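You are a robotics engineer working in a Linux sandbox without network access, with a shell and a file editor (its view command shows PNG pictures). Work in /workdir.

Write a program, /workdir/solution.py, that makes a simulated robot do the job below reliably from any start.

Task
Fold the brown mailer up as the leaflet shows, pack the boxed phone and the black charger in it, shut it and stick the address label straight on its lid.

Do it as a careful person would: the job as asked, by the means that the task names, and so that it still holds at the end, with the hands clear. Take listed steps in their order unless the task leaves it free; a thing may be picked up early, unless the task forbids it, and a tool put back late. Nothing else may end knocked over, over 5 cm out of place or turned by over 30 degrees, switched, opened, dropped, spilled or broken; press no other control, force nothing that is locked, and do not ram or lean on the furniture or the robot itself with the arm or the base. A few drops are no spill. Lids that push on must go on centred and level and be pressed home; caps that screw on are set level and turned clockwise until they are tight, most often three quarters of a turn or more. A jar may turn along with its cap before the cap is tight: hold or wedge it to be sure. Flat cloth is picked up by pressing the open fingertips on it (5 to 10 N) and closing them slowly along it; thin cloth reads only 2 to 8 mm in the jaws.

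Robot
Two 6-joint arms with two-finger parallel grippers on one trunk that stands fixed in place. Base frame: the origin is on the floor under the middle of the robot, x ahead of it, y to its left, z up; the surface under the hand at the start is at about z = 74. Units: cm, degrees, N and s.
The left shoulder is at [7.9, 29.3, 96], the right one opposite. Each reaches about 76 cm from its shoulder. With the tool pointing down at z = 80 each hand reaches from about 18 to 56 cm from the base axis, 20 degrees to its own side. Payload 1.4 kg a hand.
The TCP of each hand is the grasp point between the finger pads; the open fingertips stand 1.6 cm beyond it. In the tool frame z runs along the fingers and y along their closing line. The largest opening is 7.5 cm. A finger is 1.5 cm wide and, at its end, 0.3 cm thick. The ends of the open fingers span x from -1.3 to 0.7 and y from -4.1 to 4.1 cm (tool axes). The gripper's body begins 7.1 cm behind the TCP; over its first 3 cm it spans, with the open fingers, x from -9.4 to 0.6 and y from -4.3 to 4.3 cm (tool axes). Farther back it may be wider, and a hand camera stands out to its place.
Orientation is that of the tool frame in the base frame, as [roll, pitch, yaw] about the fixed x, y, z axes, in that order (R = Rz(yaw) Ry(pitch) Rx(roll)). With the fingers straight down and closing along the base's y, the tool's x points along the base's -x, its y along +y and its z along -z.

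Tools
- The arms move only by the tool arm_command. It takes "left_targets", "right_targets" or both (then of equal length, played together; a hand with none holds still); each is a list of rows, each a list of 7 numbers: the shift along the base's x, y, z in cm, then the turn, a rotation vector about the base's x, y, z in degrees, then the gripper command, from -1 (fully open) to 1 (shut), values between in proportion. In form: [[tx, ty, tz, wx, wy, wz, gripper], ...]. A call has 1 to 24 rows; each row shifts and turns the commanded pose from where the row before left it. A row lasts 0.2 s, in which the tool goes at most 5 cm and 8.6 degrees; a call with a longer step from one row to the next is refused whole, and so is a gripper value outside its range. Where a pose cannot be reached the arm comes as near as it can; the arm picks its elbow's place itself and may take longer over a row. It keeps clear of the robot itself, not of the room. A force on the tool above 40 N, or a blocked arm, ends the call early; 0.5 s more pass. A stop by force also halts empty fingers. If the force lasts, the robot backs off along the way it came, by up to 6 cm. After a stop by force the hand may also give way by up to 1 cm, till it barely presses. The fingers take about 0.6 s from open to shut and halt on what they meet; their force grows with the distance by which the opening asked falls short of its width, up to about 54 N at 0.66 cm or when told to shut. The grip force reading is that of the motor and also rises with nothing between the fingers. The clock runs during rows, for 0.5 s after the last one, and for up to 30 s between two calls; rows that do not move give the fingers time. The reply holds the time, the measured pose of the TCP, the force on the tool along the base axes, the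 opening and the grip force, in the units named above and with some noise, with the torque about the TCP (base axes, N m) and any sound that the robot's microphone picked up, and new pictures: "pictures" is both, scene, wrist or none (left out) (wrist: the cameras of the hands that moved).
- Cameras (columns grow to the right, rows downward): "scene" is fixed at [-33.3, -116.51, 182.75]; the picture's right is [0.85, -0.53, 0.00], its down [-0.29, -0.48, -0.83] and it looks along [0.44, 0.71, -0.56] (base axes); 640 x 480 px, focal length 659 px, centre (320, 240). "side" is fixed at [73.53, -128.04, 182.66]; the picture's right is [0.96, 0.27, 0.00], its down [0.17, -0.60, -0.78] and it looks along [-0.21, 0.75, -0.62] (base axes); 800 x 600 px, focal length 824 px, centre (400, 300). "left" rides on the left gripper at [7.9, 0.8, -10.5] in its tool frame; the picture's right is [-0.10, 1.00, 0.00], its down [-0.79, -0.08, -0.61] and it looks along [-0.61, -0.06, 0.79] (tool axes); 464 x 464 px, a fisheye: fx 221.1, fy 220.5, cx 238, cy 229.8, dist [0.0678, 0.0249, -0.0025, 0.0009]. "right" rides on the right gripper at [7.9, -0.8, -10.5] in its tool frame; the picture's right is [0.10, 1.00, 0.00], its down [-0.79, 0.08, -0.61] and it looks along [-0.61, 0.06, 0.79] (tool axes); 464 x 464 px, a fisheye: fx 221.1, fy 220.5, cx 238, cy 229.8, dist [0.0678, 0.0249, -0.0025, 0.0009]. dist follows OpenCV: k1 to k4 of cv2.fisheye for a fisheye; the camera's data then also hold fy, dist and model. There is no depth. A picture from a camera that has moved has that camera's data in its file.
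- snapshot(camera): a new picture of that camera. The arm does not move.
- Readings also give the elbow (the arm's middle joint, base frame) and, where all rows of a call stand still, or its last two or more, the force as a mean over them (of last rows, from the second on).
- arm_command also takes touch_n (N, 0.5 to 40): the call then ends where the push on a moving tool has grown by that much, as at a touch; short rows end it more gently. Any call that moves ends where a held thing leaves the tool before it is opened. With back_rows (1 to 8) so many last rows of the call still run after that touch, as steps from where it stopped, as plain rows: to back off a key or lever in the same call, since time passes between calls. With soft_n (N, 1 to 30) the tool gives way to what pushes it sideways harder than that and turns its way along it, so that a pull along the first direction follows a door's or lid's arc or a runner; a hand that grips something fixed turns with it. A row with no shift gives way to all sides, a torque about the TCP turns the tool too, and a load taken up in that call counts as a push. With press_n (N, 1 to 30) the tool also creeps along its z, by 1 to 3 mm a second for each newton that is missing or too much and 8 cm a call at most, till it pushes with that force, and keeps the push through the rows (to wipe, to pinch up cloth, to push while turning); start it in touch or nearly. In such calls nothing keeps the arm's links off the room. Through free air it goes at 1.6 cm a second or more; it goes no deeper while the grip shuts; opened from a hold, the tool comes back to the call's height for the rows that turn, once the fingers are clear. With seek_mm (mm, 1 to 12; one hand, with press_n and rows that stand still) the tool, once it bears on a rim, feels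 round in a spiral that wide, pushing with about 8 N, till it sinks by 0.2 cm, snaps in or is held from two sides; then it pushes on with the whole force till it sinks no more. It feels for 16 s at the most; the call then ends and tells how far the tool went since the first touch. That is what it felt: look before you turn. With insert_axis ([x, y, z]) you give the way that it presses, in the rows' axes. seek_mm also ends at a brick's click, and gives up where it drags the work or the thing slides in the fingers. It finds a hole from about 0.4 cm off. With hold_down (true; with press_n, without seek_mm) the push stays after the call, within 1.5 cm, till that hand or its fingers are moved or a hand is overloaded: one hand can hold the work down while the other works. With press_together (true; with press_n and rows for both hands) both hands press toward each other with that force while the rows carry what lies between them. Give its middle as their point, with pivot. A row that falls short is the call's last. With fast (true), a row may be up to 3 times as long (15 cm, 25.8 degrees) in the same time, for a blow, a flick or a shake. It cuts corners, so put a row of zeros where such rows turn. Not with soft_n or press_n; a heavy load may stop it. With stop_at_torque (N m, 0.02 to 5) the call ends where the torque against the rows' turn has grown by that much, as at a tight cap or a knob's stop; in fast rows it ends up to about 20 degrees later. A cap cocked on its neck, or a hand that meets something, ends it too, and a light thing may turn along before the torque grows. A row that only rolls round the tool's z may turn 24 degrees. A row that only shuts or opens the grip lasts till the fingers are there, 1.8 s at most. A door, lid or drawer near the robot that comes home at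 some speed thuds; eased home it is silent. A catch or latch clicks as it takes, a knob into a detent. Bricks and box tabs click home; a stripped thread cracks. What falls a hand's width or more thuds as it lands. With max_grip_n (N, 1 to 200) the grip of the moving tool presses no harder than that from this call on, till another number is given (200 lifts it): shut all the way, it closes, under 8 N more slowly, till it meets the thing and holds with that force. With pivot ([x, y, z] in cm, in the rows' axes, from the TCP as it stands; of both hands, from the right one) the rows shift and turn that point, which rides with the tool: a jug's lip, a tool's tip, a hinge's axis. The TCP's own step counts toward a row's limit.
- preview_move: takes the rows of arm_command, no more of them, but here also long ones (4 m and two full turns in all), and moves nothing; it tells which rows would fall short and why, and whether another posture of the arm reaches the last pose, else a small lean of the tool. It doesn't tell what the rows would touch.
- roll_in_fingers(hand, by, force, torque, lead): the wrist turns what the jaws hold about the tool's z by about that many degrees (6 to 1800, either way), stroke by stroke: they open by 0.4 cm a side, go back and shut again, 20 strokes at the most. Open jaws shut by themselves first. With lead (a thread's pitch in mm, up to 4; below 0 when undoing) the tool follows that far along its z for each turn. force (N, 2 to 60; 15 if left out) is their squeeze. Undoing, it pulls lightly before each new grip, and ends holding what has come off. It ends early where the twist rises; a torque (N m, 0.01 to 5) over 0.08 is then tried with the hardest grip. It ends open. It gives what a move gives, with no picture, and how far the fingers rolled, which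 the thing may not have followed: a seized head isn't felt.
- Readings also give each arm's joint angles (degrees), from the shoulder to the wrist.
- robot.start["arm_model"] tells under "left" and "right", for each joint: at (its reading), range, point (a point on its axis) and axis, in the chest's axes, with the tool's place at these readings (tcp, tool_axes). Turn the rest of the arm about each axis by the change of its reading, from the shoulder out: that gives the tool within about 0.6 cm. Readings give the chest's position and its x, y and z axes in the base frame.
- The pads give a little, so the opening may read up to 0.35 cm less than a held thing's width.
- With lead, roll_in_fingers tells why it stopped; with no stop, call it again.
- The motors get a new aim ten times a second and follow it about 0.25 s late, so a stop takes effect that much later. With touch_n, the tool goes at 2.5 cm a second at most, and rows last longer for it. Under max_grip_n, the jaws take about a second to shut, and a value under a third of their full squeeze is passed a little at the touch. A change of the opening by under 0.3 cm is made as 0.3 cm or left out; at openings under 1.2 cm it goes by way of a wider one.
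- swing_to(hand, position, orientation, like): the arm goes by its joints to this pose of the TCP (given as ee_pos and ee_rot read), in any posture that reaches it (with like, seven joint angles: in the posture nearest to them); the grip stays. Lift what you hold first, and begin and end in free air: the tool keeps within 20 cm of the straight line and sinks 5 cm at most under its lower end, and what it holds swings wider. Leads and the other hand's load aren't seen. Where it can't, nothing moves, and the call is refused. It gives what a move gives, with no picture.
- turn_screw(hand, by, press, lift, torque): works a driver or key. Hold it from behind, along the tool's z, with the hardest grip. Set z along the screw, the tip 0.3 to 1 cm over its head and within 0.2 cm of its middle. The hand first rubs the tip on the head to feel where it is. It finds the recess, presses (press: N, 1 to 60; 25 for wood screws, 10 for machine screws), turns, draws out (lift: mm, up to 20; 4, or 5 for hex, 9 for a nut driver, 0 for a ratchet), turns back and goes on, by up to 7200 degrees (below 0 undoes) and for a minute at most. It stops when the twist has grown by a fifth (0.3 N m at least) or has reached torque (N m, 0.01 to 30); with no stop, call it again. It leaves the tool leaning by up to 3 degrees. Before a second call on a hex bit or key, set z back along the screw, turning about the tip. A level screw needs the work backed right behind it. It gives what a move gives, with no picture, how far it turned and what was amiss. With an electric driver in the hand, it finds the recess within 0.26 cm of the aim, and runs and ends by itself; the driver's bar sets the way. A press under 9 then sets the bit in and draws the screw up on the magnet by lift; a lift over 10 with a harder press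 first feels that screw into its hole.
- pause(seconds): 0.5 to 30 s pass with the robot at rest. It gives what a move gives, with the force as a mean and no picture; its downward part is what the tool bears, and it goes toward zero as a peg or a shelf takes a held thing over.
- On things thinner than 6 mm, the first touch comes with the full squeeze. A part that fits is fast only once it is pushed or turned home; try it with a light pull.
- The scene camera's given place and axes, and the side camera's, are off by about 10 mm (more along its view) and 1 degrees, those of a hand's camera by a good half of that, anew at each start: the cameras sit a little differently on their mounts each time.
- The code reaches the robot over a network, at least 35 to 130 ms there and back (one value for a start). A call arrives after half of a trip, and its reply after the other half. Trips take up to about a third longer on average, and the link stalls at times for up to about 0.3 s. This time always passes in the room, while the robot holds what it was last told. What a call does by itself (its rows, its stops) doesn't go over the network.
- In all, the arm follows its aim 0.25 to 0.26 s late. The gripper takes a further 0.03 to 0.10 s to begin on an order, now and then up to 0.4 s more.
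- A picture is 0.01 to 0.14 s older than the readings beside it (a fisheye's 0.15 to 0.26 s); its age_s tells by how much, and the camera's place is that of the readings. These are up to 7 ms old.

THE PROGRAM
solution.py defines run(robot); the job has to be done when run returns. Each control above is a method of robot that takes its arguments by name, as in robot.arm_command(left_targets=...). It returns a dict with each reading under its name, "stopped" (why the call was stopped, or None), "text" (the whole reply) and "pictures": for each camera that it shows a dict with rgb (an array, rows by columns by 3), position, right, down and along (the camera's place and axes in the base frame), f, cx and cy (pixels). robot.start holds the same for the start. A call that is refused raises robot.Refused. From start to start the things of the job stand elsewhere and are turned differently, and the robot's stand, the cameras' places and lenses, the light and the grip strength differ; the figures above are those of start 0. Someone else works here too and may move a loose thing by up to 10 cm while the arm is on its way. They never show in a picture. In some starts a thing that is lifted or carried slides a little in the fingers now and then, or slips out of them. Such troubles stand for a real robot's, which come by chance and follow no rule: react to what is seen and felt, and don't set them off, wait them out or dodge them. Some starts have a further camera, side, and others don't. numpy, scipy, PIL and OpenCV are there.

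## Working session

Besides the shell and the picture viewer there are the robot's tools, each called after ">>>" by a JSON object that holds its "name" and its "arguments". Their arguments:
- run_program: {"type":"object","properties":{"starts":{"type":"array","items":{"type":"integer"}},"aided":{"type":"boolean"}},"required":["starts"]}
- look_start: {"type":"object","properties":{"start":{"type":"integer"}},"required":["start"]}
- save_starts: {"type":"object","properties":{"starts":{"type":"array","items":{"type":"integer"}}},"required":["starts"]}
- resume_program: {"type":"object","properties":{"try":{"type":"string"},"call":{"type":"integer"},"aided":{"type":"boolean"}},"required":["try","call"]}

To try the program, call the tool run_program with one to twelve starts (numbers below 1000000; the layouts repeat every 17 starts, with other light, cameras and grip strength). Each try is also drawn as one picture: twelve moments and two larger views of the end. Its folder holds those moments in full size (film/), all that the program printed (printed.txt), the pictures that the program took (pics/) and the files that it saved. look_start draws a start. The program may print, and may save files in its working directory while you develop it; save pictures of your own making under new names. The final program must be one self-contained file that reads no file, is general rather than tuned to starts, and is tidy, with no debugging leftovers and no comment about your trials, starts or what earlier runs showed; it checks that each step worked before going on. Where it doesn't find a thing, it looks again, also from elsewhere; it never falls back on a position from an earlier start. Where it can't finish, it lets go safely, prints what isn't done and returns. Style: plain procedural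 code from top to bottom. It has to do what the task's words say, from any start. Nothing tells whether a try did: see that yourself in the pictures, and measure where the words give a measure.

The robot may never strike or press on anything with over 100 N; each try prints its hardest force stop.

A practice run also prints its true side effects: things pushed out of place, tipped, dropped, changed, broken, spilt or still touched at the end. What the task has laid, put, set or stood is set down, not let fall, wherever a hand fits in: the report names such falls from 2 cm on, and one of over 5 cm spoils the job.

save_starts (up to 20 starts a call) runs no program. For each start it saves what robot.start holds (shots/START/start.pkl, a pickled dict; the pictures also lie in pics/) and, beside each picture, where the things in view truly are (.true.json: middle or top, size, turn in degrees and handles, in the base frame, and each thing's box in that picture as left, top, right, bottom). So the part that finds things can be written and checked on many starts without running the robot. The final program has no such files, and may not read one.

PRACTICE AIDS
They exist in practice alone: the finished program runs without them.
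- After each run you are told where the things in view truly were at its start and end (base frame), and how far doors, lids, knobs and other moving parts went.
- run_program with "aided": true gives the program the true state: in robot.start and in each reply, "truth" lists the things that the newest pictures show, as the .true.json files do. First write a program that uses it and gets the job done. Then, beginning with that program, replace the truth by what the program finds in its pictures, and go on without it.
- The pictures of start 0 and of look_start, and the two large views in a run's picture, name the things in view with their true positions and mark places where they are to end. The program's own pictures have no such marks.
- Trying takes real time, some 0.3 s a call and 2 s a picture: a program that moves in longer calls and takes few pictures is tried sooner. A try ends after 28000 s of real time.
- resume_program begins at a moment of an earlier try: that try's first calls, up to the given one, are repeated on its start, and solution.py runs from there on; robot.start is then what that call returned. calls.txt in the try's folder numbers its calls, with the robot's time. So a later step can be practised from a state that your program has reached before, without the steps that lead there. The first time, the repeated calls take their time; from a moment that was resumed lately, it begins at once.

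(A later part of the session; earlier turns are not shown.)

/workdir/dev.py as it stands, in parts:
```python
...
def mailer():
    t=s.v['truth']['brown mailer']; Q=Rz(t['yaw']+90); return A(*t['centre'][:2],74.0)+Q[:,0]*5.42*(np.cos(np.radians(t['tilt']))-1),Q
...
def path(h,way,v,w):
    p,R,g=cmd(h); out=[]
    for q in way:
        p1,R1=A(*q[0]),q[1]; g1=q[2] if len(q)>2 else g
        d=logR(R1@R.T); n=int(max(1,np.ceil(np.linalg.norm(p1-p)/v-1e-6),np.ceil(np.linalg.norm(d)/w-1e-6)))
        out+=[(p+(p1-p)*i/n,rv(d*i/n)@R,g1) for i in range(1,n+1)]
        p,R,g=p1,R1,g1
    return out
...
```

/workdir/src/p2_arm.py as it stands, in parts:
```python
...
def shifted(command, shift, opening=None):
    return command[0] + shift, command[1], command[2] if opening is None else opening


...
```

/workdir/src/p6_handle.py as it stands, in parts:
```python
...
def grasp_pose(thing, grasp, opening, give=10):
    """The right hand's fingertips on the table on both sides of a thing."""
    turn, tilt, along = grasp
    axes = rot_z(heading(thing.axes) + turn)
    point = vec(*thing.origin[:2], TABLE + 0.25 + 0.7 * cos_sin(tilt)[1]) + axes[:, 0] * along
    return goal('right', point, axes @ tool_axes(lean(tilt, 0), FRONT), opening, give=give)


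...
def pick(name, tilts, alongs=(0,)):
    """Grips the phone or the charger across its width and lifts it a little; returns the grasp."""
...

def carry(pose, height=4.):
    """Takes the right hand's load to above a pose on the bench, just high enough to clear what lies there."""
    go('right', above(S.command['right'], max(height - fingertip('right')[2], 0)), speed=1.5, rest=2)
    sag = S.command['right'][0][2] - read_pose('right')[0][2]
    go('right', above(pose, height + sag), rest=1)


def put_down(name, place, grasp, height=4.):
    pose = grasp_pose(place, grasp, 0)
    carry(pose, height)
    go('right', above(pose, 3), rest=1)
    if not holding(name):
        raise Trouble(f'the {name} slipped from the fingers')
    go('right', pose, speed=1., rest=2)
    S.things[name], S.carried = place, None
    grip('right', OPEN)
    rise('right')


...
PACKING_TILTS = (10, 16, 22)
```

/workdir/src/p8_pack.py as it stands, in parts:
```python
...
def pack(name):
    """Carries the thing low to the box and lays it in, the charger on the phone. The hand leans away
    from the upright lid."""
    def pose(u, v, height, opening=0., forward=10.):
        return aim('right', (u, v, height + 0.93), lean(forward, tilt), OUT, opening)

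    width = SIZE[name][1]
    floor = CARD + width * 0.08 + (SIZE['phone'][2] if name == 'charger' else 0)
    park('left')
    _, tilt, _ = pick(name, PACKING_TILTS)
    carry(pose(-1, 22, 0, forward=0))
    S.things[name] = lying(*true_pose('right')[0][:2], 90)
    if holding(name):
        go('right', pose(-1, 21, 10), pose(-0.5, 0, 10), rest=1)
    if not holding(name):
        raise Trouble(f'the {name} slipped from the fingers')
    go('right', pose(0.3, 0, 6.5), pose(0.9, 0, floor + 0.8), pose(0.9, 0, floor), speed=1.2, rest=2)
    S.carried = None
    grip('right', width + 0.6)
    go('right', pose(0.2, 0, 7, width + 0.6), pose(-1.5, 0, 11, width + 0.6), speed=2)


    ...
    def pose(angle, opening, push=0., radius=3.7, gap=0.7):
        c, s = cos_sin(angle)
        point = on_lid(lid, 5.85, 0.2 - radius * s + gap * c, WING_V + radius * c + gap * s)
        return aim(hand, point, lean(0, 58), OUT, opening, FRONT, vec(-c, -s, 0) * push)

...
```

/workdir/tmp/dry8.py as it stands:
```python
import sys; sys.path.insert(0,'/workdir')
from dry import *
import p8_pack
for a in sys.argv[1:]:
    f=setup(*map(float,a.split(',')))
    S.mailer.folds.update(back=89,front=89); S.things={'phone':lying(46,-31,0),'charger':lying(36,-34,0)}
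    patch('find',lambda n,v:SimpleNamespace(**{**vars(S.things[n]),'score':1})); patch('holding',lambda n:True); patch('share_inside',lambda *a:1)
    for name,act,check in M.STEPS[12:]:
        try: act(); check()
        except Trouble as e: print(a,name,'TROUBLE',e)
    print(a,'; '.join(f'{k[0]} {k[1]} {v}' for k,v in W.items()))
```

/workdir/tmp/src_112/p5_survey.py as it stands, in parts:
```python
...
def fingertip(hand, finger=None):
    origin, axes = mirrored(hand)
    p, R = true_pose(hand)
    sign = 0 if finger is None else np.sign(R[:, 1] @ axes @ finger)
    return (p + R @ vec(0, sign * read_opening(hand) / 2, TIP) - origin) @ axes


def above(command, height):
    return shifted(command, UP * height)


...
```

View /workdir/runs/123_start104/pics/386_side.png

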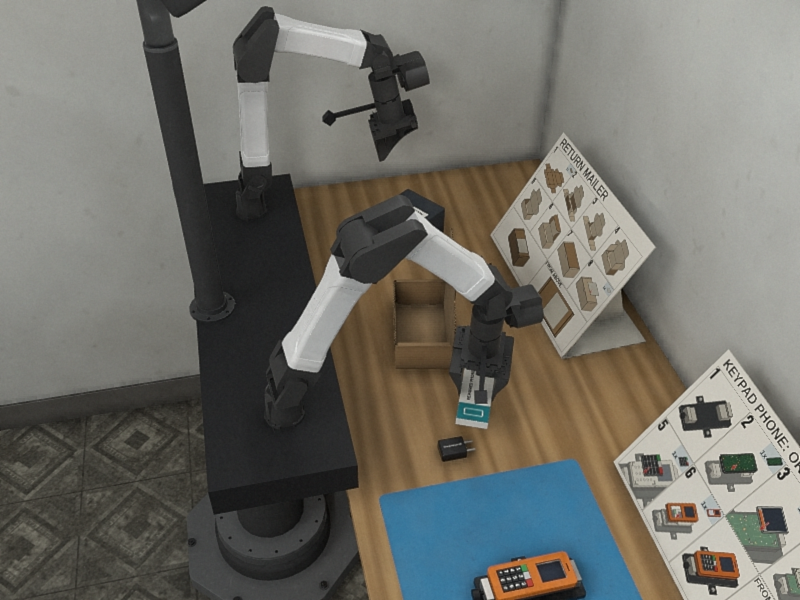

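```bash
cd /workdir; python - <<'E'
p='src/p6_handle.py'; s=open(p).read()
s=s.replace('''def carry(pose, height=4.):
    """Takes the right hand's load to above a pose on the bench, just high enough to clear what lies there."""''','''def carry(*poses, height=4.):
    """Takes the right hand's load over poses on the bench, just high enough to clear what lies there."""''')
s=s.replace("go('right', above(pose, height + sag), rest=1)","go('right', *[above(pose, height + sag) for pose in poses], rest=1)")
s=s.replace("carry(pose, height)","carry(pose, height=height)")
open(p,'w').write(s)
p='src/p8_pack.py'; s=open(p).read()
s=s.replace('''    """Carries the thing low to the box and lays it in, the charger on the phone. The hand leans away
    from the upright lid."""''','''    """Carries the thing low and wide round the lid's wing and lays it in the box, the charger on the phone.
    The hand leans away from the upright lid."""''')
s=s.replace('''    _, tilt, _ = pick(name, PACKING_TILTS)
    carry(pose(-1, 22, 0, forward=0))
''','''    grasp = pick(name, PACKING_TILTS)
    tilt, outward = grasp[1], -S.mailer.axes[:, 1] * max(26 - fingertip('right')[1], 0)
    carry(shifted(grasp_pose(S.things[name], grasp, 0), outward), pose(-1, 26, 0, forward=0))
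''')
s=s.replace("go('right', pose(-1, 21, 10), pose(-0.5, 0, 10), rest=1)","go('right', pose(-1.5, 21, 10), pose(-0.5, 0, 10), rest=1)")
open(p,'w').write(s)
E
python tmp/dry8.py 2>&1 | tail -8 | cut -c1-250; rm -rf tmp/src_124; cp -r src tmp/src_124
cat > solution.py <<'E'
import sys; sys.path.insert(0,'/workdir')
import harness
from harness import *
def run(robot):
    harness.run(robot)
E
cat src/p8b_label.py
```

```text
from p8_pack import *


# ---------------------------------------------------------------- the label
# The label's near end sticks out from the feeder. The left hand takes it there, with the fingers
# lying along the label, and can lay it down only while they point to the right of straight ahead.

TAB = 3.07
HINGE = TAB - SIZE['label'][0] / 2
LAYING_HEADING = -27


def label_pose(label, opening=0., ahead=0., lift=0., twist=0.):
    """The left fingertips on the label's near end, which they bend up."""
    camera, turn, tilt = S.label_grasp
    c, s = cos_sin(tilt)
    point = label.origin + label.axes @ (HINGE - 1.5 * c + ahead, -2, 1.5 * s + lift)
    R = label.axes @ rot_x(twist) @ rot_y(tilt) @ rot_z(turn) @ tool_axes(BACK, camera)
    return goal('left', point, R, opening, give=4)


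def room_left(command):
    """How far the left hand keeps from its joints' limits, the stand and the wall at the bench's end."""
    q = inverse('left', *command[:2], np.zeros(3))[0] + S.error['left'][:6]
    low, high = S.arm['left'].limits
    wall = table_grid(0, 1.)[0, S.wood[20:60].sum(0) > 12, 1].max() - 1
    reach = max((command[0] + GRIPPER[:, :3] @ command[1].T)[:, 1] + GRIPPER[:, 3])
    return min(min(q - low) / 3, min(high - q) / 3, stand_gap(command), wall - reach)


def choose_label_grasp():
    """(side of the camera, turn, tilt) of the grasp that leaves the arm the most room."""
    label, merits = S.things['label'], {}
    for S.label_grasp in product((IN, OUT), (0, 8, 15, 22, 30), (38, 45, 52)):
        try:
            room = min(room_left(label_pose(label, ahead=-3)), room_left(label_pose(label, lift=1, twist=-16)))
        except Trouble:
            continue
        merits[S.label_grasp] = min(room, 4) - 0.08 * abs(S.label_grasp[1] - 15) - 0.08 * S.label_grasp[2]
    if not merits:
        raise Trouble('the label lies out of reach')
    S.label_grasp = max(merits, key=merits.get)


def turn_box():
    """Both hands squeeze the box by its sides and slide it to where the label can be laid on it."""
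    def squeeze(gap, push=0.):
        return {hand: [aim(hand, (0, WIDTH + 0.4 + gap, 3.3), lean(15 - 0.6 * side * heading(S.mailer.axes), 32),
                           force=vec(0, -push, 0))] for hand, side in SIDE.items()}

    spot('label', 'left')
    choose_label_grasp()
    start = vec(*S.mailer.origin[:2], heading(S.mailer.axes))
    end = vec(44, np.clip(start[1] + 3, -6, 3), LAYING_HEADING - S.label_grasp[1])
    travel({hand: [above(pose, 10), pose] for hand, (pose,) in squeeze(2.5).items()})
    move(squeeze(0), speed=1)
    for pose in np.linspace(start, end, 9):
        S.mailer.origin, S.mailer.axes = vec(*pose[:2], TABLE), rot_z(pose[2])
        move(squeeze(0, 7), speed=1, turn=4)
    move(squeeze(2.5), speed=1)


def box_turned():
    return lid_shut() and abs(heading(S.mailer.axes) + S.label_grasp[1] - LAYING_HEADING) < 10


def take_label():
    """Pinches the label's free end and peels it off the feeder with a twist."""
    label = spot('label', 'left')
    for _ in range(4):
        choose_label_grasp()
        travel({'left': [label_pose(label, 4.5, -1, 10), label_pose(label, 4.5, -3, 3)]})
        seen = find('label', photograph('left'))
        if seen.score < 0.4:
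            rise('left', height=20)
            seen = spot('label', 'left')
        change = np.linalg.norm(seen.origin - label.origin)
        label = S.things['label'] = seen
        if change < 1.5 and true_pose('left')[0][2] < TABLE + 15:
            break
    travel({'left': [label_pose(label, 4.5, -3, -0.4)]})
    go('left', label_pose(label, 4.5, 0, -0.4), speed=1, rest=1)
    grip('left', 0, max_grip_n=200)
    for twist in (-4, -8, -12, -16):
        go('left', label_pose(label, 0, 0.1, 0.8, twist), speed=0.7, rest=1)
    go('left', label_pose(label, 0, 0.3, 3, -8), label_pose(label, 0, 0.3, 8), speed=1.5)


def over_lid(u, v, height, push=0.):
    return aim('right', (u, v, HEIGHT + height), lean(-4, 18), OUT, force=-UP * push)


def lid_face(view):
    """The middle of the lid's top, as this very picture shows it."""
    box, _ = fit_mailer([view], S.mailer, vec(0.6, 0.6, 0.4, 1.5, 1.5, 2), np.full(6, 1e-3), {'lid': 1.5, 'back': 1.5})
    if box.match < 0.4:
        raise Trouble('the lid was not found')
    R, t = (frames[NAMES.index('lid')] for frames in panel_frames(box.origin, box.axes, box.folds))
    return SimpleNamespace(origin=t + R @ (LID_U + LID_LENGTH / 2, 0, -CARD / 2), axes=R @ rot_y(180))


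def see_label(guess, bends):
    """The label near a guess, or None; its near end is bent up by one of the bends, in degrees."""
    view, (length, width, _), fits = photograph('right'), SIZE['label'], []
    white = patches(view)[1]
    for (c, s), u, v in product(map(cos_sin, bends), (0, -1, 1), (0, -1.2, 1.2)):
        corners = np.array([(x, y, z) for y in (-width / 2, width / 2)
                            for x, z in ((HINGE - TAB * c, TAB * s), (HINGE, 0), (length / 2, 0))])
        start = SimpleNamespace(origin=guess.origin + guess.axes @ (u, v, 0), axes=guess.axes)
        fits.append(fit_outline(view, white, corners, start, vec(1, 1, 0.7, 4, 6, 5)))
    return max((fit for fit in fits if fit.match > 0.42), key=lambda fit: fit.match, default=None)


def see_held_label(guess):
    return see_label(guess, S.label_grasp[2] - vec(0, 10, 20))


def off_lid(height):
    """The label's place, or one above it."""
    return SimpleNamespace(origin=S.lid.origin + S.lid.axes @ (0, -1, height), axes=S.lid.axes)


def label_taken():
    """Brings the label over the lid, where the right camera can tell how it hangs."""
    waiting = moved(S.mailer, S.mailer.axes[:2, 1] * 12)
    travel({'left': [label_pose(waiting, lift=HEIGHT + 9)]})
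    travel({'right': [over_lid(1.8, 0, 12), over_lid(1.8, 0, 7)]})
    S.lid = lid_face(photograph('right'))
    travel({'left': [label_pose(waiting, lift=HEIGHT + 3), label_pose(off_lid(3))]})
    guess = off_lid(2.5)
    guess.axes = guess.axes @ rot_y(10)
    S.label = see_held_label(guess)
    return S.label is not None


def lay_label():
    """The right camera guides the label onto the lid. The right fingertips then pin it there,
    for its glue holds on to the left hand's lower finger."""
    if S.label is None and not label_taken():
        raise Trouble('the label is not in the fingers')
    label, S.label = S.label, None
    clearance = 0.7 + SIZE['label'][0] / 2 * max(-label.axes[2, 0], 0)
    for height in [clearance + 0.8] + [clearance] * 6:
        shift = (off_lid(height).origin - label.origin) @ S.lid.axes
        turn = rotvec(label.axes.T @ S.lid.axes)
        if (abs(shift) < (0.15, 0.6, 0.4)).all() and abs(turn[2]) < 1 and height == clearance:
            break
        shift, turn = S.lid.axes @ (shift * (0.8, 0.8, 0.9)), S.lid.axes @ (turn * (0.6, 0, 0.8))
        go('left', shifted(turned(S.command['left'], label.origin, turn), shift), speed=1, rest=2)
        label = see_held_label(SimpleNamespace(origin=label.origin + shift, axes=rot(turn) @ label.axes))
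        if label is None:
            raise Trouble('the label was lost from sight')
    go('left', above(S.command['left'], -clearance), speed=0.4, rest=1)
    go('right', over_lid(1.8, -1, 1.5), over_lid(1.8, -1, 0), over_lid(1.8, -1, 0, 9), speed=0.6, rest=3)
    grip('left', 1.5)
    go('left', shifted(S.command['left'], S.lid.axes[:, 0] * -3), speed=0.5, rest=1)
    go('left', shifted(S.command['left'], S.lid.axes[:, 0] * -1 + UP * 7), speed=1.5)
    go('right', over_lid(1.8, -1, 0), over_lid(1.8, -1, 3), speed=1.5)


def label_on_lid():
    travel({'left': [aim('left', *OUTLOOKS[-1], frame=ROOM)], 'right': [over_lid(0, 0, 9)]})
    S.lid = lid_face(photograph('right'))
    return see_label(off_lid(0), (0, 12, 24))


def press_label():
    for u, v in ((0, -1), (-3, -1), (-3, 2), (2.5, 2), (2.5, -4), (-3, -4)):
        go('right', over_lid(u, v, 2), over_lid(u, v, 0), over_lid(u, v, 0, 8), speed=1, rest=2)
        go('right', over_lid(u, v, 0), over_lid(u, v, 2), speed=1.5)


def label_straight():
    label = label_on_lid()
    return label and abs(heading(S.lid.axes.T @ label.axes)) < 6 and lid_shut()
```

```bash
cd /workdir; cat tmp/dry8.py | head -30; python tmp/dry8.py 36,-4 42,2 38,-11 2>&1 | tail -8 | cut -c1-250
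```

```text
import sys; sys.path.insert(0,'/workdir')
from dry import *
import p8_pack
for a in sys.argv[1:]:
    f=setup(*map(float,a.split(',')))
    S.mailer.folds.update(back=89,front=89); S.things={'phone':lying(46,-31,0),'charger':lying(36,-34,0)}
    patch('find',lambda n,v:SimpleNamespace(**{**vars(S.things[n]),'score':1})); patch('holding',lambda n:True); patch('share_inside',lambda *a:1)
    for name,act,check in M.STEPS[12:]:
        try: act(); check()
        except Trouble as e: print(a,name,'TROUBLE',e)
    print(a,'; '.join(f'{k[0]} {k[1]} {v}' for k,v in W.items()))
                ~~~~~^^
  File "/workdir/src/p8_pack.py", line 40, in packed
    return max(map(patch_inside, S.views)) > 0.55
           ~~~^^^^^^^^^^^^^^^^^^^^^^^^^^^^
  File "/workdir/src/p8_pack.py", line 32, in patch_inside
    light, brown, _ = view.tones.transpose(2, 0, 1)
                      ^^^^^^^^^^
AttributeError: 'NoneType' object has no attribute 'tones'
```

```bash
cd /workdir; sed -i 's/in M.STEPS\[12:\]:/in M.STEPS[12:19]:/; s/try: act(); check()/try: act(); name.startswith("pack") or check()/' tmp/dry8.py; python tmp/dry8.py 36,-4 42,2 38,-11 2>&1 | tail -8 | cut -c1-250
```

```text
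36,-4 flap_pose:59 r lean 3.3
42,2 
38,-11 fold_wing:84 r rowreach 2.5; flap_pose:59 r lean 4.8
```

>>> {"name": "run_program", "arguments": {"starts": [110,113,114,115,117,119,121,122,123,125,126,133], "aided": true}}

```text
start 110: the program ran to its end; ended at 832 s after 461 calls; force stops 0; side effects: none; picture: runs/124_start110/film.png
truly, at the start (base frame, cm): brown mailer middle [47.0, -0.7, 74.1], turned -114.0 degrees; boxed phone middle [48.9, -31.3, 74.8], turned 134.0 degrees; brown mailer inside top [47.4, -0.9, 74.3], turned -114.0 degrees; black charger middle [36.2, -33.8, 75.0], turned -5.0 degrees; address label middle [57.0, 34.0, 81.5], turned -124.0 degrees; brown mailer right inner wall middle [38.6, -19.1, 74.1], turned to 0.0 degrees (shut 90.0, open 0.0); brown mailer right wall top middle [40.1, -15.9, 74.1], turned to 0.0 degrees (shut 90.0, open 0.0); brown mailer right outer wall middle [41.6, -12.7, 74.1], turned to -0.0 degrees (shut 90.0, open 0.0); brown mailer front wall middle [39.1, 2.8, 74.1], turned to 0.0 degrees (shut 90.0, open 0.0); brown mailer right front ear middle [34.3, -8.0, 74.1], turned to -0.0 degrees (shut 90.0, open 0.0); brown mailer left front ear middle [44.1, 13.6, 74.1], turned to -0.0 degrees (shut 90.0, open 0.0); brown mailer right back ear middle [49.8, -15.1, 74.1], turned to 0.0 degrees (shut 90.0, open 0.0); brown mailer left outer wall middle [52.4, 11.2, 74.1], turned to -0.0 degrees (shut 90.0, open 0.0); brown mailer left wall top middle [53.9, 14.5, 74.1], turned to 0.0 degrees (shut 90.0, open 0.0); brown mailer right lid wing middle [58.0, -17.9, 74.1], turned to 0.0 degrees (shut 90.0, open 0.0); brown mailer left inner wall middle [55.3, 17.7, 74.1], turned to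 0.0 degrees (shut 90.0, open 0.0)
truly, at the end (base frame, cm): brown mailer middle [43.1, 3.3, 74.1], turned -135.0 degrees; boxed phone middle [43.7, 3.0, 75.1], turned -136.0 degrees; brown mailer inside top [43.4, 3.0, 74.3], turned -135.0 degrees; black charger middle [44.0, 3.9, 77.0], turned 43.0 degrees; address label middle [42.2, 2.6, 80.6], turned -134.0 degrees; brown mailer right wall top middle [36.5, -3.5, 80.7], turned to 81.7 degrees (shut 90.0, open 0.0); brown mailer right back ear middle [38.6, -5.6, 77.2], turned to 89.5 degrees (shut 90.0, open 0.0); brown mailer right lid wing middle [37.2, -2.9, 78.0], turned to 92.2 degrees (shut 90.0, open 0.0); brown mailer right outer wall middle [36.2, -3.7, 77.4], turned to 89.6 degrees (shut 90.0, open 0.0); brown mailer right inner wall middle [36.7, -3.2, 77.6], turned to 97.6 degrees (shut 90.0, open 0.0); brown mailer right front ear middle [34.3, -1.3, 77.3], turned to 89.6 degrees (shut 90.0, open 0.0); brown mailer left wall top middle [49.8, 10.0, 80.7], turned to 81.0 degrees (shut 90.0, open 0.0); brown mailer front wall middle [39.3, 7.1, 77.4], turned to 89.3 degrees (shut 90.0, open 0.0); brown mailer left front ear middle [47.7, 12.2, 77.3], turned to 89.6 degrees (shut 90.0, open 0.0); brown mailer tuck flap middle [39.5, 6.9, 77.3], turned to 88.2 degrees (shut 90.0, open 0.0); brown mailer lid middle [43.2, 3.3, 80.4], turned to 91.4 degrees (shut 90.0, open 0.0)
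truly, parts that move: brown mailer right inner wall turns from 90 (shut) to 0 (open) degrees: 0 at the start, 0 to 105.9 on the way, 97.6 at the end; brown mailer right wall top turns from 90 (shut) to 0 (open) degrees: 0 at the start, 0 to 99.2 on the way, 81.7 at the end; brown mailer right outer wall turns from 90 (shut) to 0 (open) degrees: -0 at the start, -0.6 to 90.4 on the way, 89.6 at the end; brown mailer front wall turns from 90 (shut) to 0 (open) degrees: 0 at the start, 0 to 160.7 on the way, 89.3 at the end; brown mailer right front ear turns from 90 (shut) to 0 (open) degrees: -0 at the start, -76.3 to 172.1 on the way, 89.6 at the end; brown mailer left front ear turns from 90 (shut) to 0 (open) degrees: -0 at the start, -76.3 to 172.1 on the way, 89.6 at the end; brown mailer right back ear turns from 90 (shut) to 0 (open) degrees: 0 at the start, 0 to 172 on the way, 89.5 at the end; brown mailer left outer wall turns from 90 (shut) to 0 (open) degrees: -0 at the start, -0.2 to 90.4 on the way, 89.6 at the end
end press the label on straight M(43.1,3.3,-45,t0) lid=None L[42.2, 2.6, 80.6] rel[-0.1 -1.1] yaw1 t3 z[80.4, 80.8] fd[60.1, 32.0, 77.7]

start 113: the program ran to its end; ended at 792 s after 473 calls; force stops 0; side effects: none; picture: runs/124_start113/film.png
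truly, at the start (base frame, cm): brown mailer middle [45.9, 8.8, 74.1], turned -107.0 degrees; boxed phone middle [67.7, -13.9, 74.8], turned -147.0 degrees; brown mailer inside top [46.3, 8.7, 74.3], turned -107.0 degrees; black charger middle [52.8, -20.3, 75.0], turned -20.0 degrees; address label middle [57.2, 43.9, 81.5], turned -72.0 degrees; brown mailer front wall middle [37.7, 11.3, 74.1], turned to 0.0 degrees (shut 90.0, open 0.0); brown mailer right front ear middle [34.3, -0.1, 74.1], turned to -0.0 degrees (shut 90.0, open 0.0); brown mailer left front ear middle [41.2, 22.7, 74.1], turned to -0.0 degrees (shut 90.0, open 0.0); brown mailer right outer wall middle [42.1, -3.7, 74.1], turned to -0.0 degrees (shut 90.0, open 0.0); brown mailer left outer wall middle [49.7, 21.4, 74.1], turned to -0.0 degrees (shut 90.0, open 0.0); brown mailer right wall top middle [41.1, -7.1, 74.1], turned to 0.0 degrees (shut 90.0, open 0.0); brown mailer left wall top middle [50.8, 24.8, 74.1], turned to 0.0 degrees (shut 90.0, open 0.0); key mat middle [51.9, -54.5, 78.7], turned -90.0 degrees; brown mailer back wall middle [54.2, 6.3, 74.1], turned to -0.0 degrees (shut 90.0, open 0.0); brown mailer right inner wall middle [40.1, -10.5, 74.1], turned to 0.0 degrees (shut 90.0, open 0.0); inner frame middle [54.8, -54.5, 78.1], turned -90.0 degrees
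truly, at the end (base frame, cm): brown mailer middle [44.1, 3.7, 74.1], turned -129.0 degrees; boxed phone middle [44.7, 3.5, 75.1], turned -130.0 degrees; brown mailer inside top [44.4, 3.4, 74.3], turned -129.0 degrees; black charger middle [44.9, 3.9, 77.0], turned 50.0 degrees; address label middle [43.3, 2.9, 80.6], turned -129.0 degrees; brown mailer right wall top middle [38.2, -3.7, 80.7], turned to 81.5 degrees (shut 90.0, open 0.0); brown mailer right back ear middle [40.5, -5.6, 77.2], turned to 89.5 degrees (shut 90.0, open 0.0); brown mailer right lid wing middle [38.8, -3.1, 78.0], turned to 92.1 degrees (shut 90.0, open 0.0); brown mailer right outer wall middle [37.9, -4.0, 77.4], turned to 89.6 degrees (shut 90.0, open 0.0); brown mailer right inner wall middle [38.4, -3.4, 77.6], turned to 97.8 degrees (shut 90.0, open 0.0); brown mailer right front ear middle [35.8, -1.8, 77.3], turned to 89.5 degrees (shut 90.0, open 0.0); brown mailer left wall top middle [50.1, 11.1, 80.7], turned to 81.0 degrees (shut 90.0, open 0.0); brown mailer left front ear middle [47.7, 13.0, 77.3], turned to 89.5 degrees (shut 90.0, open 0.0); brown mailer front wall middle [39.9, 7.1, 77.4], turned to 89.3 degrees (shut 90.0, open 0.0); brown mailer tuck flap middle [40.1, 6.9, 77.3], turned to 88.2 degrees (shut 90.0, open 0.0); brown mailer lid middle [44.2, 3.6, 80.4], turned to 91.4 degrees (shut 90.0, open 0.0)
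truly, parts that move: brown mailer front wall turns from 90 (shut) to 0 (open) degrees: 0 at the start, 0 to 160.8 on the way, 89.3 at the end; brown mailer right front ear turns from 90 (shut) to 0 (open) degrees: -0 at the start, -76.5 to 172.1 on the way, 89.5 at the end; brown mailer left front ear turns from 90 (shut) to 0 (open) degrees: -0 at the start, -76.5 to 172.1 on the way, 89.5 at the end; brown mailer right outer wall turns from 90 (shut) to 0 (open) degrees: -0 at the start, -0.9 to 90.4 on the way, 89.6 at the end; brown mailer left outer wall turns from 90 (shut) to 0 (open) degrees: -0 at the start, -0.1 to 90.4 on the way, 89.6 at the end; brown mailer right wall top turns from 90 (shut) to 0 (open) degrees: 0 at the start, 0 to 98.7 on the way, 81.5 at the end; brown mailer left wall top turns from 90 (shut) to 0 (open) degrees: 0 at the start, 0 to 98.6 on the way, 81 at the end; brown mailer back wall turns from 90 (shut) to 0 (open) degrees: -0 at the start, -0.1 to 91.2 on the way, 91.1 at the end
end press the label on straight M(44.1,3.7,-39,t0) lid=None L[43.3, 2.9, 80.6] rel[-0.1 -1.1] yaw0 t3 z[80.4, 80.8] fd[60.7, 45.1, 77.7]

start 114: the program ran to its end; ended at 137 s after 111 calls; force stops 0; side effects: none; picture: runs/124_start114/film.png
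truly, at the start (base frame, cm): brown mailer middle [25.9, 6.7, 74.1], turned -105.0 degrees; boxed phone middle [37.2, -20.5, 74.8], turned 160.0 degrees; brown mailer inside top [26.3, 6.6, 74.3], turned -105.0 degrees; black charger middle [22.2, -23.7, 75.0], turned 88.0 degrees; address label middle [40.1, 47.1, 81.5], turned -98.0 degrees; brown mailer left back ear middle [37.2, 16.0, 74.1], turned to 0.0 degrees (shut 90.0, open 0.0); brown mailer left outer wall middle [29.3, 19.4, 74.1], turned to -0.0 degrees (shut 90.0, open 0.0); brown mailer left wall top middle [30.2, 22.8, 74.1], turned to 0.0 degrees (shut 90.0, open 0.0); brown mailer left inner wall middle [31.1, 26.2, 74.1], turned to 0.0 degrees (shut 90.0, open 0.0); brown mailer left lid wing middle [45.3, 13.0, 74.1], turned to 0.0 degrees (shut 90.0, open 0.0); brown mailer back wall middle [34.3, 4.5, 74.1], turned to -0.0 degrees (shut 90.0, open 0.0); brown mailer left front ear middle [20.7, 20.4, 74.1], turned to -0.0 degrees (shut 90.0, open 0.0); brown mailer right back ear middle [31.1, -7.0, 74.1], turned to 0.0 degrees (shut 90.0, open 0.0); brown mailer right outer wall middle [22.6, -6.0, 74.1], turned to -0.0 degrees (shut 90.0, open 0.0); brown mailer right wall top middle [21.6, -9.4, 74.1], turned to 0.0 degrees (shut 90.0, open 0.0); brown mailer lid middle [42.5, 2.3, 74.1], turned to -0.0 degrees (shut 90.0, open 0.0)
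truly, at the end (base frame, cm): brown mailer middle [25.9, 6.7, 74.1], turned -105.0 degrees; boxed phone middle [37.2, -20.5, 74.8], turned 160.0 degrees; brown mailer inside top [26.3, 6.6, 74.3], turned -105.0 degrees; black charger middle [22.2, -23.7, 75.0], turned 88.0 degrees; address label middle [40.1, 47.1, 81.5], turned -98.0 degrees; brown mailer right back ear middle [31.1, -7.0, 74.1], turned to 0.0 degrees (shut 90.0, open 0.0); brown mailer left wall top middle [30.2, 22.8, 74.1], turned to 0.0 degrees (shut 90.0, open 0.0); brown mailer left inner wall middle [31.1, 26.2, 74.1], turned to 0.0 degrees (shut 90.0, open 0.0); brown mailer left outer wall middle [29.3, 19.4, 74.1], turned to -0.0 degrees (shut 90.0, open 0.0); brown mailer right wall top middle [21.6, -9.4, 74.1], turned to 0.0 degrees (shut 90.0, open 0.0); brown mailer right outer wall middle [22.6, -6.0, 74.1], turned to -0.0 degrees (shut 90.0, open 0.0); brown mailer right inner wall middle [20.7, -12.8, 74.1], turned to 0.0 degrees (shut 90.0, open 0.0); brown mailer left front ear middle [20.7, 20.4, 74.1], turned to -0.0 degrees (shut 90.0, open 0.0); brown mailer right lid wing middle [39.6, -8.4, 74.1], turned to 0.0 degrees (shut 90.0, open 0.0); brown mailer left back ear middle [37.2, 16.0, 74.1], turned to 0.0 degrees (shut 90.0, open 0.0); brown mailer back wall middle [34.3, 4.5, 74.1], turned to -0.0 degrees (shut 90.0, open 0.0)
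truly, parts that move: brown mailer left back ear turns from 90 (shut) to 0 (open) degrees: 0 at the start, 0 to 0 on the way, 0 at the end; brown mailer left outer wall turns from 90 (shut) to 0 (open) degrees: -0 at the start, -0 to -0 on the way, -0 at the end; brown mailer left wall top turns from 90 (shut) to 0 (open) degrees: 0 at the start, 0 to 0 on the way, 0 at the end; brown mailer left inner wall turns from 90 (shut) to 0 (open) degrees: 0 at the start, 0 to 0 on the way, 0 at the end; brown mailer left lid wing turns from 90 (shut) to 0 (open) degrees: 0 at the start, 0 to 0 on the way, 0 at the end; brown mailer back wall turns from 90 (shut) to 0 (open) degrees: -0 at the start, -0 to -0 on the way, -0 at the end; brown mailer left front ear turns from 90 (shut) to 0 (open) degrees: -0 at the start, -0 to -0 on the way, -0 at the end; brown mailer right back ear turns from 90 (shut) to 0 (open) degrees: 0 at the start, 0 to 0 on the way, 0 at the end
Trouble trying to make room: the charger lies out of reach
Trouble trying to make room: the charger lies out of reach
Trouble trying to make room: the charger lies out of reach
Trouble trying to make room: the charger lies out of reach
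TROUBLE make room failed four times
end make room M(25.9,6.7,-15,t0)

start 115: the program ran to its end; ended at 810 s after 480 calls; force stops 0; side effects: none; picture: runs/124_start115/film.png
truly, at the start (base frame, cm): brown mailer middle [29.6, -7.1, 74.1], turned -85.0 degrees; boxed phone middle [49.1, -35.3, 74.8], turned -171.0 degrees; brown mailer inside top [30.0, -7.1, 74.3], turned -85.0 degrees; black charger middle [31.2, -38.1, 75.0], turned 99.0 degrees; address label middle [50.2, 29.7, 81.5], turned -76.0 degrees; brown mailer left outer wall middle [28.4, 5.9, 74.1], turned to -0.0 degrees (shut 90.0, open 0.0); brown mailer left wall top middle [28.1, 9.5, 74.1], turned to 0.0 degrees (shut 90.0, open 0.0); brown mailer left front ear middle [20.1, 3.9, 74.1], turned to -0.0 degrees (shut 90.0, open 0.0); brown mailer left back ear middle [37.0, 5.5, 74.1], turned to 0.0 degrees (shut 90.0, open 0.0); brown mailer left inner wall middle [27.8, 13.0, 74.1], turned to 0.0 degrees (shut 90.0, open 0.0); brown mailer right wall top middle [31.2, -23.7, 74.1], turned to 0.0 degrees (shut 90.0, open 0.0); brown mailer right outer wall middle [30.9, -20.2, 74.1], turned to -0.0 degrees (shut 90.0, open 0.0); brown mailer right inner wall middle [31.5, -27.2, 74.1], turned to 0.0 degrees (shut 90.0, open 0.0); brown mailer front wall middle [21.1, -7.9, 74.1], turned to -0.0 degrees (shut 90.0, open 0.0); brown mailer back wall middle [38.3, -6.3, 74.1], turned to -0.0 degrees (shut 90.0, open 0.0); brown mailer right back ear middle [39.2, -18.1, 74.1], turned to 0.0 degrees (shut 90.0, open 0.0)
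truly, at the end (base frame, cm): brown mailer middle [44.4, 2.1, 74.1], turned -128.0 degrees; boxed phone middle [45.2, 2.2, 75.1], turned -128.0 degrees; black charger middle [45.3, 3.1, 77.0], turned 51.0 degrees; address label middle [44.0, 1.3, 80.6], turned -128.0 degrees; brown mailer right wall top middle [38.5, -5.3, 80.7], turned to 81.8 degrees (shut 90.0, open 0.0); brown mailer right back ear middle [40.8, -7.2, 77.2], turned to 89.5 degrees (shut 90.0, open 0.0); brown mailer right lid wing middle [39.2, -4.7, 78.0], turned to 93.8 degrees (shut 90.0, open 0.0); brown mailer right outer wall middle [38.3, -5.6, 77.4], turned to 89.6 degrees (shut 90.0, open 0.0); brown mailer right inner wall middle [38.7, -5.0, 77.6], turned to 97.5 degrees (shut 90.0, open 0.0); brown mailer right front ear middle [36.1, -3.4, 77.3], turned to 89.5 degrees (shut 90.0, open 0.0); brown mailer left wall top middle [50.3, 9.6, 80.7], turned to 80.0 degrees (shut 90.0, open 0.0); brown mailer left front ear middle [47.9, 11.5, 77.3], turned to 89.6 degrees (shut 90.0, open 0.0); brown mailer front wall middle [40.1, 5.5, 77.4], turned to 89.3 degrees (shut 90.0, open 0.0); brown mailer lid middle [44.4, 2.1, 80.4], turned to 91.5 degrees (shut 90.0, open 0.0); brown mailer tuck flap middle [40.3, 5.3, 77.3], turned to 88.1 degrees (shut 90.0, open 0.0); brown mailer left inner wall middle [50.0, 9.3, 77.6], turned to 99.2 degrees (shut 90.0, open 0.0)
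truly, parts that move: brown mailer left outer wall turns from 90 (shut) to 0 (open) degrees: -0 at the start, -0.1 to 90.4 on the way, 89.7 at the end; brown mailer left wall top turns from 90 (shut) to 0 (open) degrees: 0 at the start, 0 to 98.9 on the way, 80 at the end; brown mailer left front ear turns from 90 (shut) to 0 (open) degrees: -0 at the start, -75 to 172.1 on the way, 89.6 at the end; brown mailer left back ear turns from 90 (shut) to 0 (open) degrees: 0 at the start, 0 to 172 on the way, 89.5 at the end; brown mailer left inner wall turns from 90 (shut) to 0 (open) degrees: 0 at the start, 0 to 110.6 on the way, 99.2 at the end; brown mailer right wall top turns from 90 (shut) to 0 (open) degrees: 0 at the start, 0 to 98.9 on the way, 81.8 at the end; brown mailer right outer wall turns from 90 (shut) to 0 (open) degrees: -0 at the start, -0.4 to 90.4 on the way, 89.6 at the end; brown mailer right inner wall turns from 90 (shut) to 0 (open) degrees: 0 at the start, 0 to 110.6 on the way, 97.5 at the end
end press the label on straight M(44.4,2.1,-38,t0) lid=None L[44.0, 1.3, 80.6] rel[ 0.2 -0.9] yaw0 t3 z[80.4, 80.8] fd[53.8, 30.7, 77.7]

start 117: the program ran to its end; ended at 849 s after 489 calls; force stops 0; side effects: none; picture: runs/124_start117/film.png
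truly, at the start (base frame, cm): brown mailer middle [33.0, 4.4, 74.1], turned -82.0 degrees; boxed phone middle [38.9, -33.0, 74.8], turned 105.0 degrees; brown mailer inside top [33.4, 4.5, 74.3], turned -82.0 degrees; black charger middle [48.0, -11.4, 75.0], turned 57.0 degrees; address label middle [44.2, 27.1, 81.5], turned -80.0 degrees; brown mailer left outer wall middle [31.2, 17.4, 74.1], turned to -0.0 degrees (shut 90.0, open 0.0); brown mailer left front ear middle [22.9, 15.1, 74.1], turned to -0.0 degrees (shut 90.0, open 0.0); brown mailer left wall top middle [30.7, 21.0, 74.1], turned to 0.0 degrees (shut 90.0, open 0.0); brown mailer left back ear middle [39.8, 17.4, 74.1], turned to 0.0 degrees (shut 90.0, open 0.0); brown mailer front wall middle [24.4, 3.3, 74.1], turned to 0.0 degrees (shut 90.0, open 0.0); brown mailer left inner wall middle [30.2, 24.5, 74.1], turned to 0.0 degrees (shut 90.0, open 0.0); brown mailer right wall top middle [35.3, -12.1, 74.1], turned to 0.0 degrees (shut 90.0, open 0.0); brown mailer back wall middle [41.6, 5.6, 74.1], turned to -0.0 degrees (shut 90.0, open 0.0); brown mailer right inner wall middle [35.7, -15.6, 74.1], turned to 0.0 degrees (shut 90.0, open 0.0); brown mailer right front ear middle [26.2, -8.5, 74.1], turned to -0.0 degrees (shut 90.0, open 0.0); brown mailer right outer wall middle [34.8, -8.5, 74.1], turned to -0.0 degrees (shut 90.0, open 0.0)
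truly, at the end (base frame, cm): brown mailer middle [43.3, -2.3, 74.1], turned -130.0 degrees; boxed phone middle [43.9, -2.5, 75.1], turned 50.0 degrees; black charger middle [44.1, -2.0, 77.0], turned 49.0 degrees; address label middle [42.6, -3.4, 80.6], turned -132.0 degrees; brown mailer right wall top middle [37.2, -9.6, 80.7], turned to 81.0 degrees (shut 90.0, open 0.0); brown mailer right lid wing middle [37.9, -9.0, 78.0], turned to 91.8 degrees (shut 90.0, open 0.0); brown mailer right outer wall middle [37.0, -9.9, 77.4], turned to 89.6 degrees (shut 90.0, open 0.0); brown mailer right inner wall middle [37.5, -9.3, 77.6], turned to 98.3 degrees (shut 90.0, open 0.0); brown mailer left wall top middle [49.4, 5.0, 80.7], turned to 80.2 degrees (shut 90.0, open 0.0); brown mailer left front ear middle [47.1, 6.9, 77.3], turned to 89.5 degrees (shut 90.0, open 0.0); brown mailer front wall middle [39.2, 1.2, 77.4], turned to 89.3 degrees (shut 90.0, open 0.0); brown mailer tuck flap middle [39.4, 1.0, 77.3], turned to 88.2 degrees (shut 90.0, open 0.0); brown mailer lid middle [43.4, -2.4, 80.4], turned to 91.4 degrees (shut 90.0, open 0.0); brown mailer left lid wing middle [49.0, 4.2, 78.0], turned to 92.3 degrees (shut 90.0, open 0.0); brown mailer left inner wall middle [49.2, 4.7, 77.6], turned to 99.1 degrees (shut 90.0, open 0.0); brown mailer left outer wall middle [49.7, 5.2, 77.4], turned to 89.7 degrees (shut 90.0, open 0.0)
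truly, parts that move: brown mailer left outer wall turns from 90 (shut) to 0 (open) degrees: -0 at the start, -0.5 to 90.4 on the way, 89.7 at the end; brown mailer left front ear turns from 90 (shut) to 0 (open) degrees: -0 at the start, -76.1 to 172.1 on the way, 89.5 at the end; brown mailer left wall top turns from 90 (shut) to 0 (open) degrees: 0 at the start, 0 to 98.3 on the way, 80.2 at the end; brown mailer left back ear turns from 90 (shut) to 0 (open) degrees: 0 at the start, 0 to 172 on the way, 89.5 at the end; brown mailer front wall turns from 90 (shut) to 0 (open) degrees: 0 at the start, 0 to 160.6 on the way, 89.3 at the end; brown mailer left inner wall turns from 90 (shut) to 0 (open) degrees: 0 at the start, 0 to 110.5 on the way, 99.1 at the end; brown mailer right wall top turns from 90 (shut) to 0 (open) degrees: 0 at the start, 0 to 97.8 on the way, 81 at the end; brown mailer back wall turns from 90 (shut) to 0 (open) degrees: -0 at the start, -0.2 to 91.2 on the way, 91.1 at the end
end press the label on straight M(43.3,-2.3,-40,t0) lid=None L[42.6, -3.4, 80.6] rel[ 0.2 -1.3] yaw-2 t3 z[80.4, 80.8] fd[47.9, 27.7, 77.7]

start 119: the program ran to its end; ended at 937 s after 515 calls; force stops 0; side effects: none; picture: runs/124_start119/film.png
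truly, at the start (base frame, cm): brown mailer middle [36.8, 4.6, 74.1], turned -67.0 degrees; boxed phone middle [41.8, -31.6, 74.8], turned -22.0 degrees; brown mailer inside top [37.1, 4.8, 74.3], turned -67.0 degrees; black charger middle [25.6, -16.5, 75.0], turned -101.0 degrees; address label middle [35.1, 44.9, 81.5], turned -98.0 degrees; brown mailer right front ear middle [33.5, -9.6, 74.1], turned to -0.0 degrees (shut 90.0, open 0.0); brown mailer right outer wall middle [41.8, -7.5, 74.1], turned to -0.0 degrees (shut 90.0, open 0.0); brown mailer right wall top middle [43.2, -10.8, 74.1], turned to 0.0 degrees (shut 90.0, open 0.0); brown mailer front wall middle [28.8, 1.3, 74.1], turned to 0.0 degrees (shut 90.0, open 0.0); brown mailer right inner wall middle [44.6, -14.0, 74.1], turned to 0.0 degrees (shut 90.0, open 0.0); brown mailer left outer wall middle [31.7, 16.7, 74.1], turned to -0.0 degrees (shut 90.0, open 0.0); brown mailer left wall top middle [30.3, 20.0, 74.1], turned to 0.0 degrees (shut 90.0, open 0.0); brown mailer left front ear middle [24.3, 12.3, 74.1], turned to -0.0 degrees (shut 90.0, open 0.0); brown mailer left inner wall middle [29.0, 23.3, 74.1], turned to 0.0 degrees (shut 90.0, open 0.0); brown mailer left back ear middle [40.0, 18.9, 74.1], turned to 0.0 degrees (shut 90.0, open 0.0); brown mailer right back ear middle [49.2, -3.1, 74.1], turned to 0.0 degrees (shut 90.0, open 0.0)
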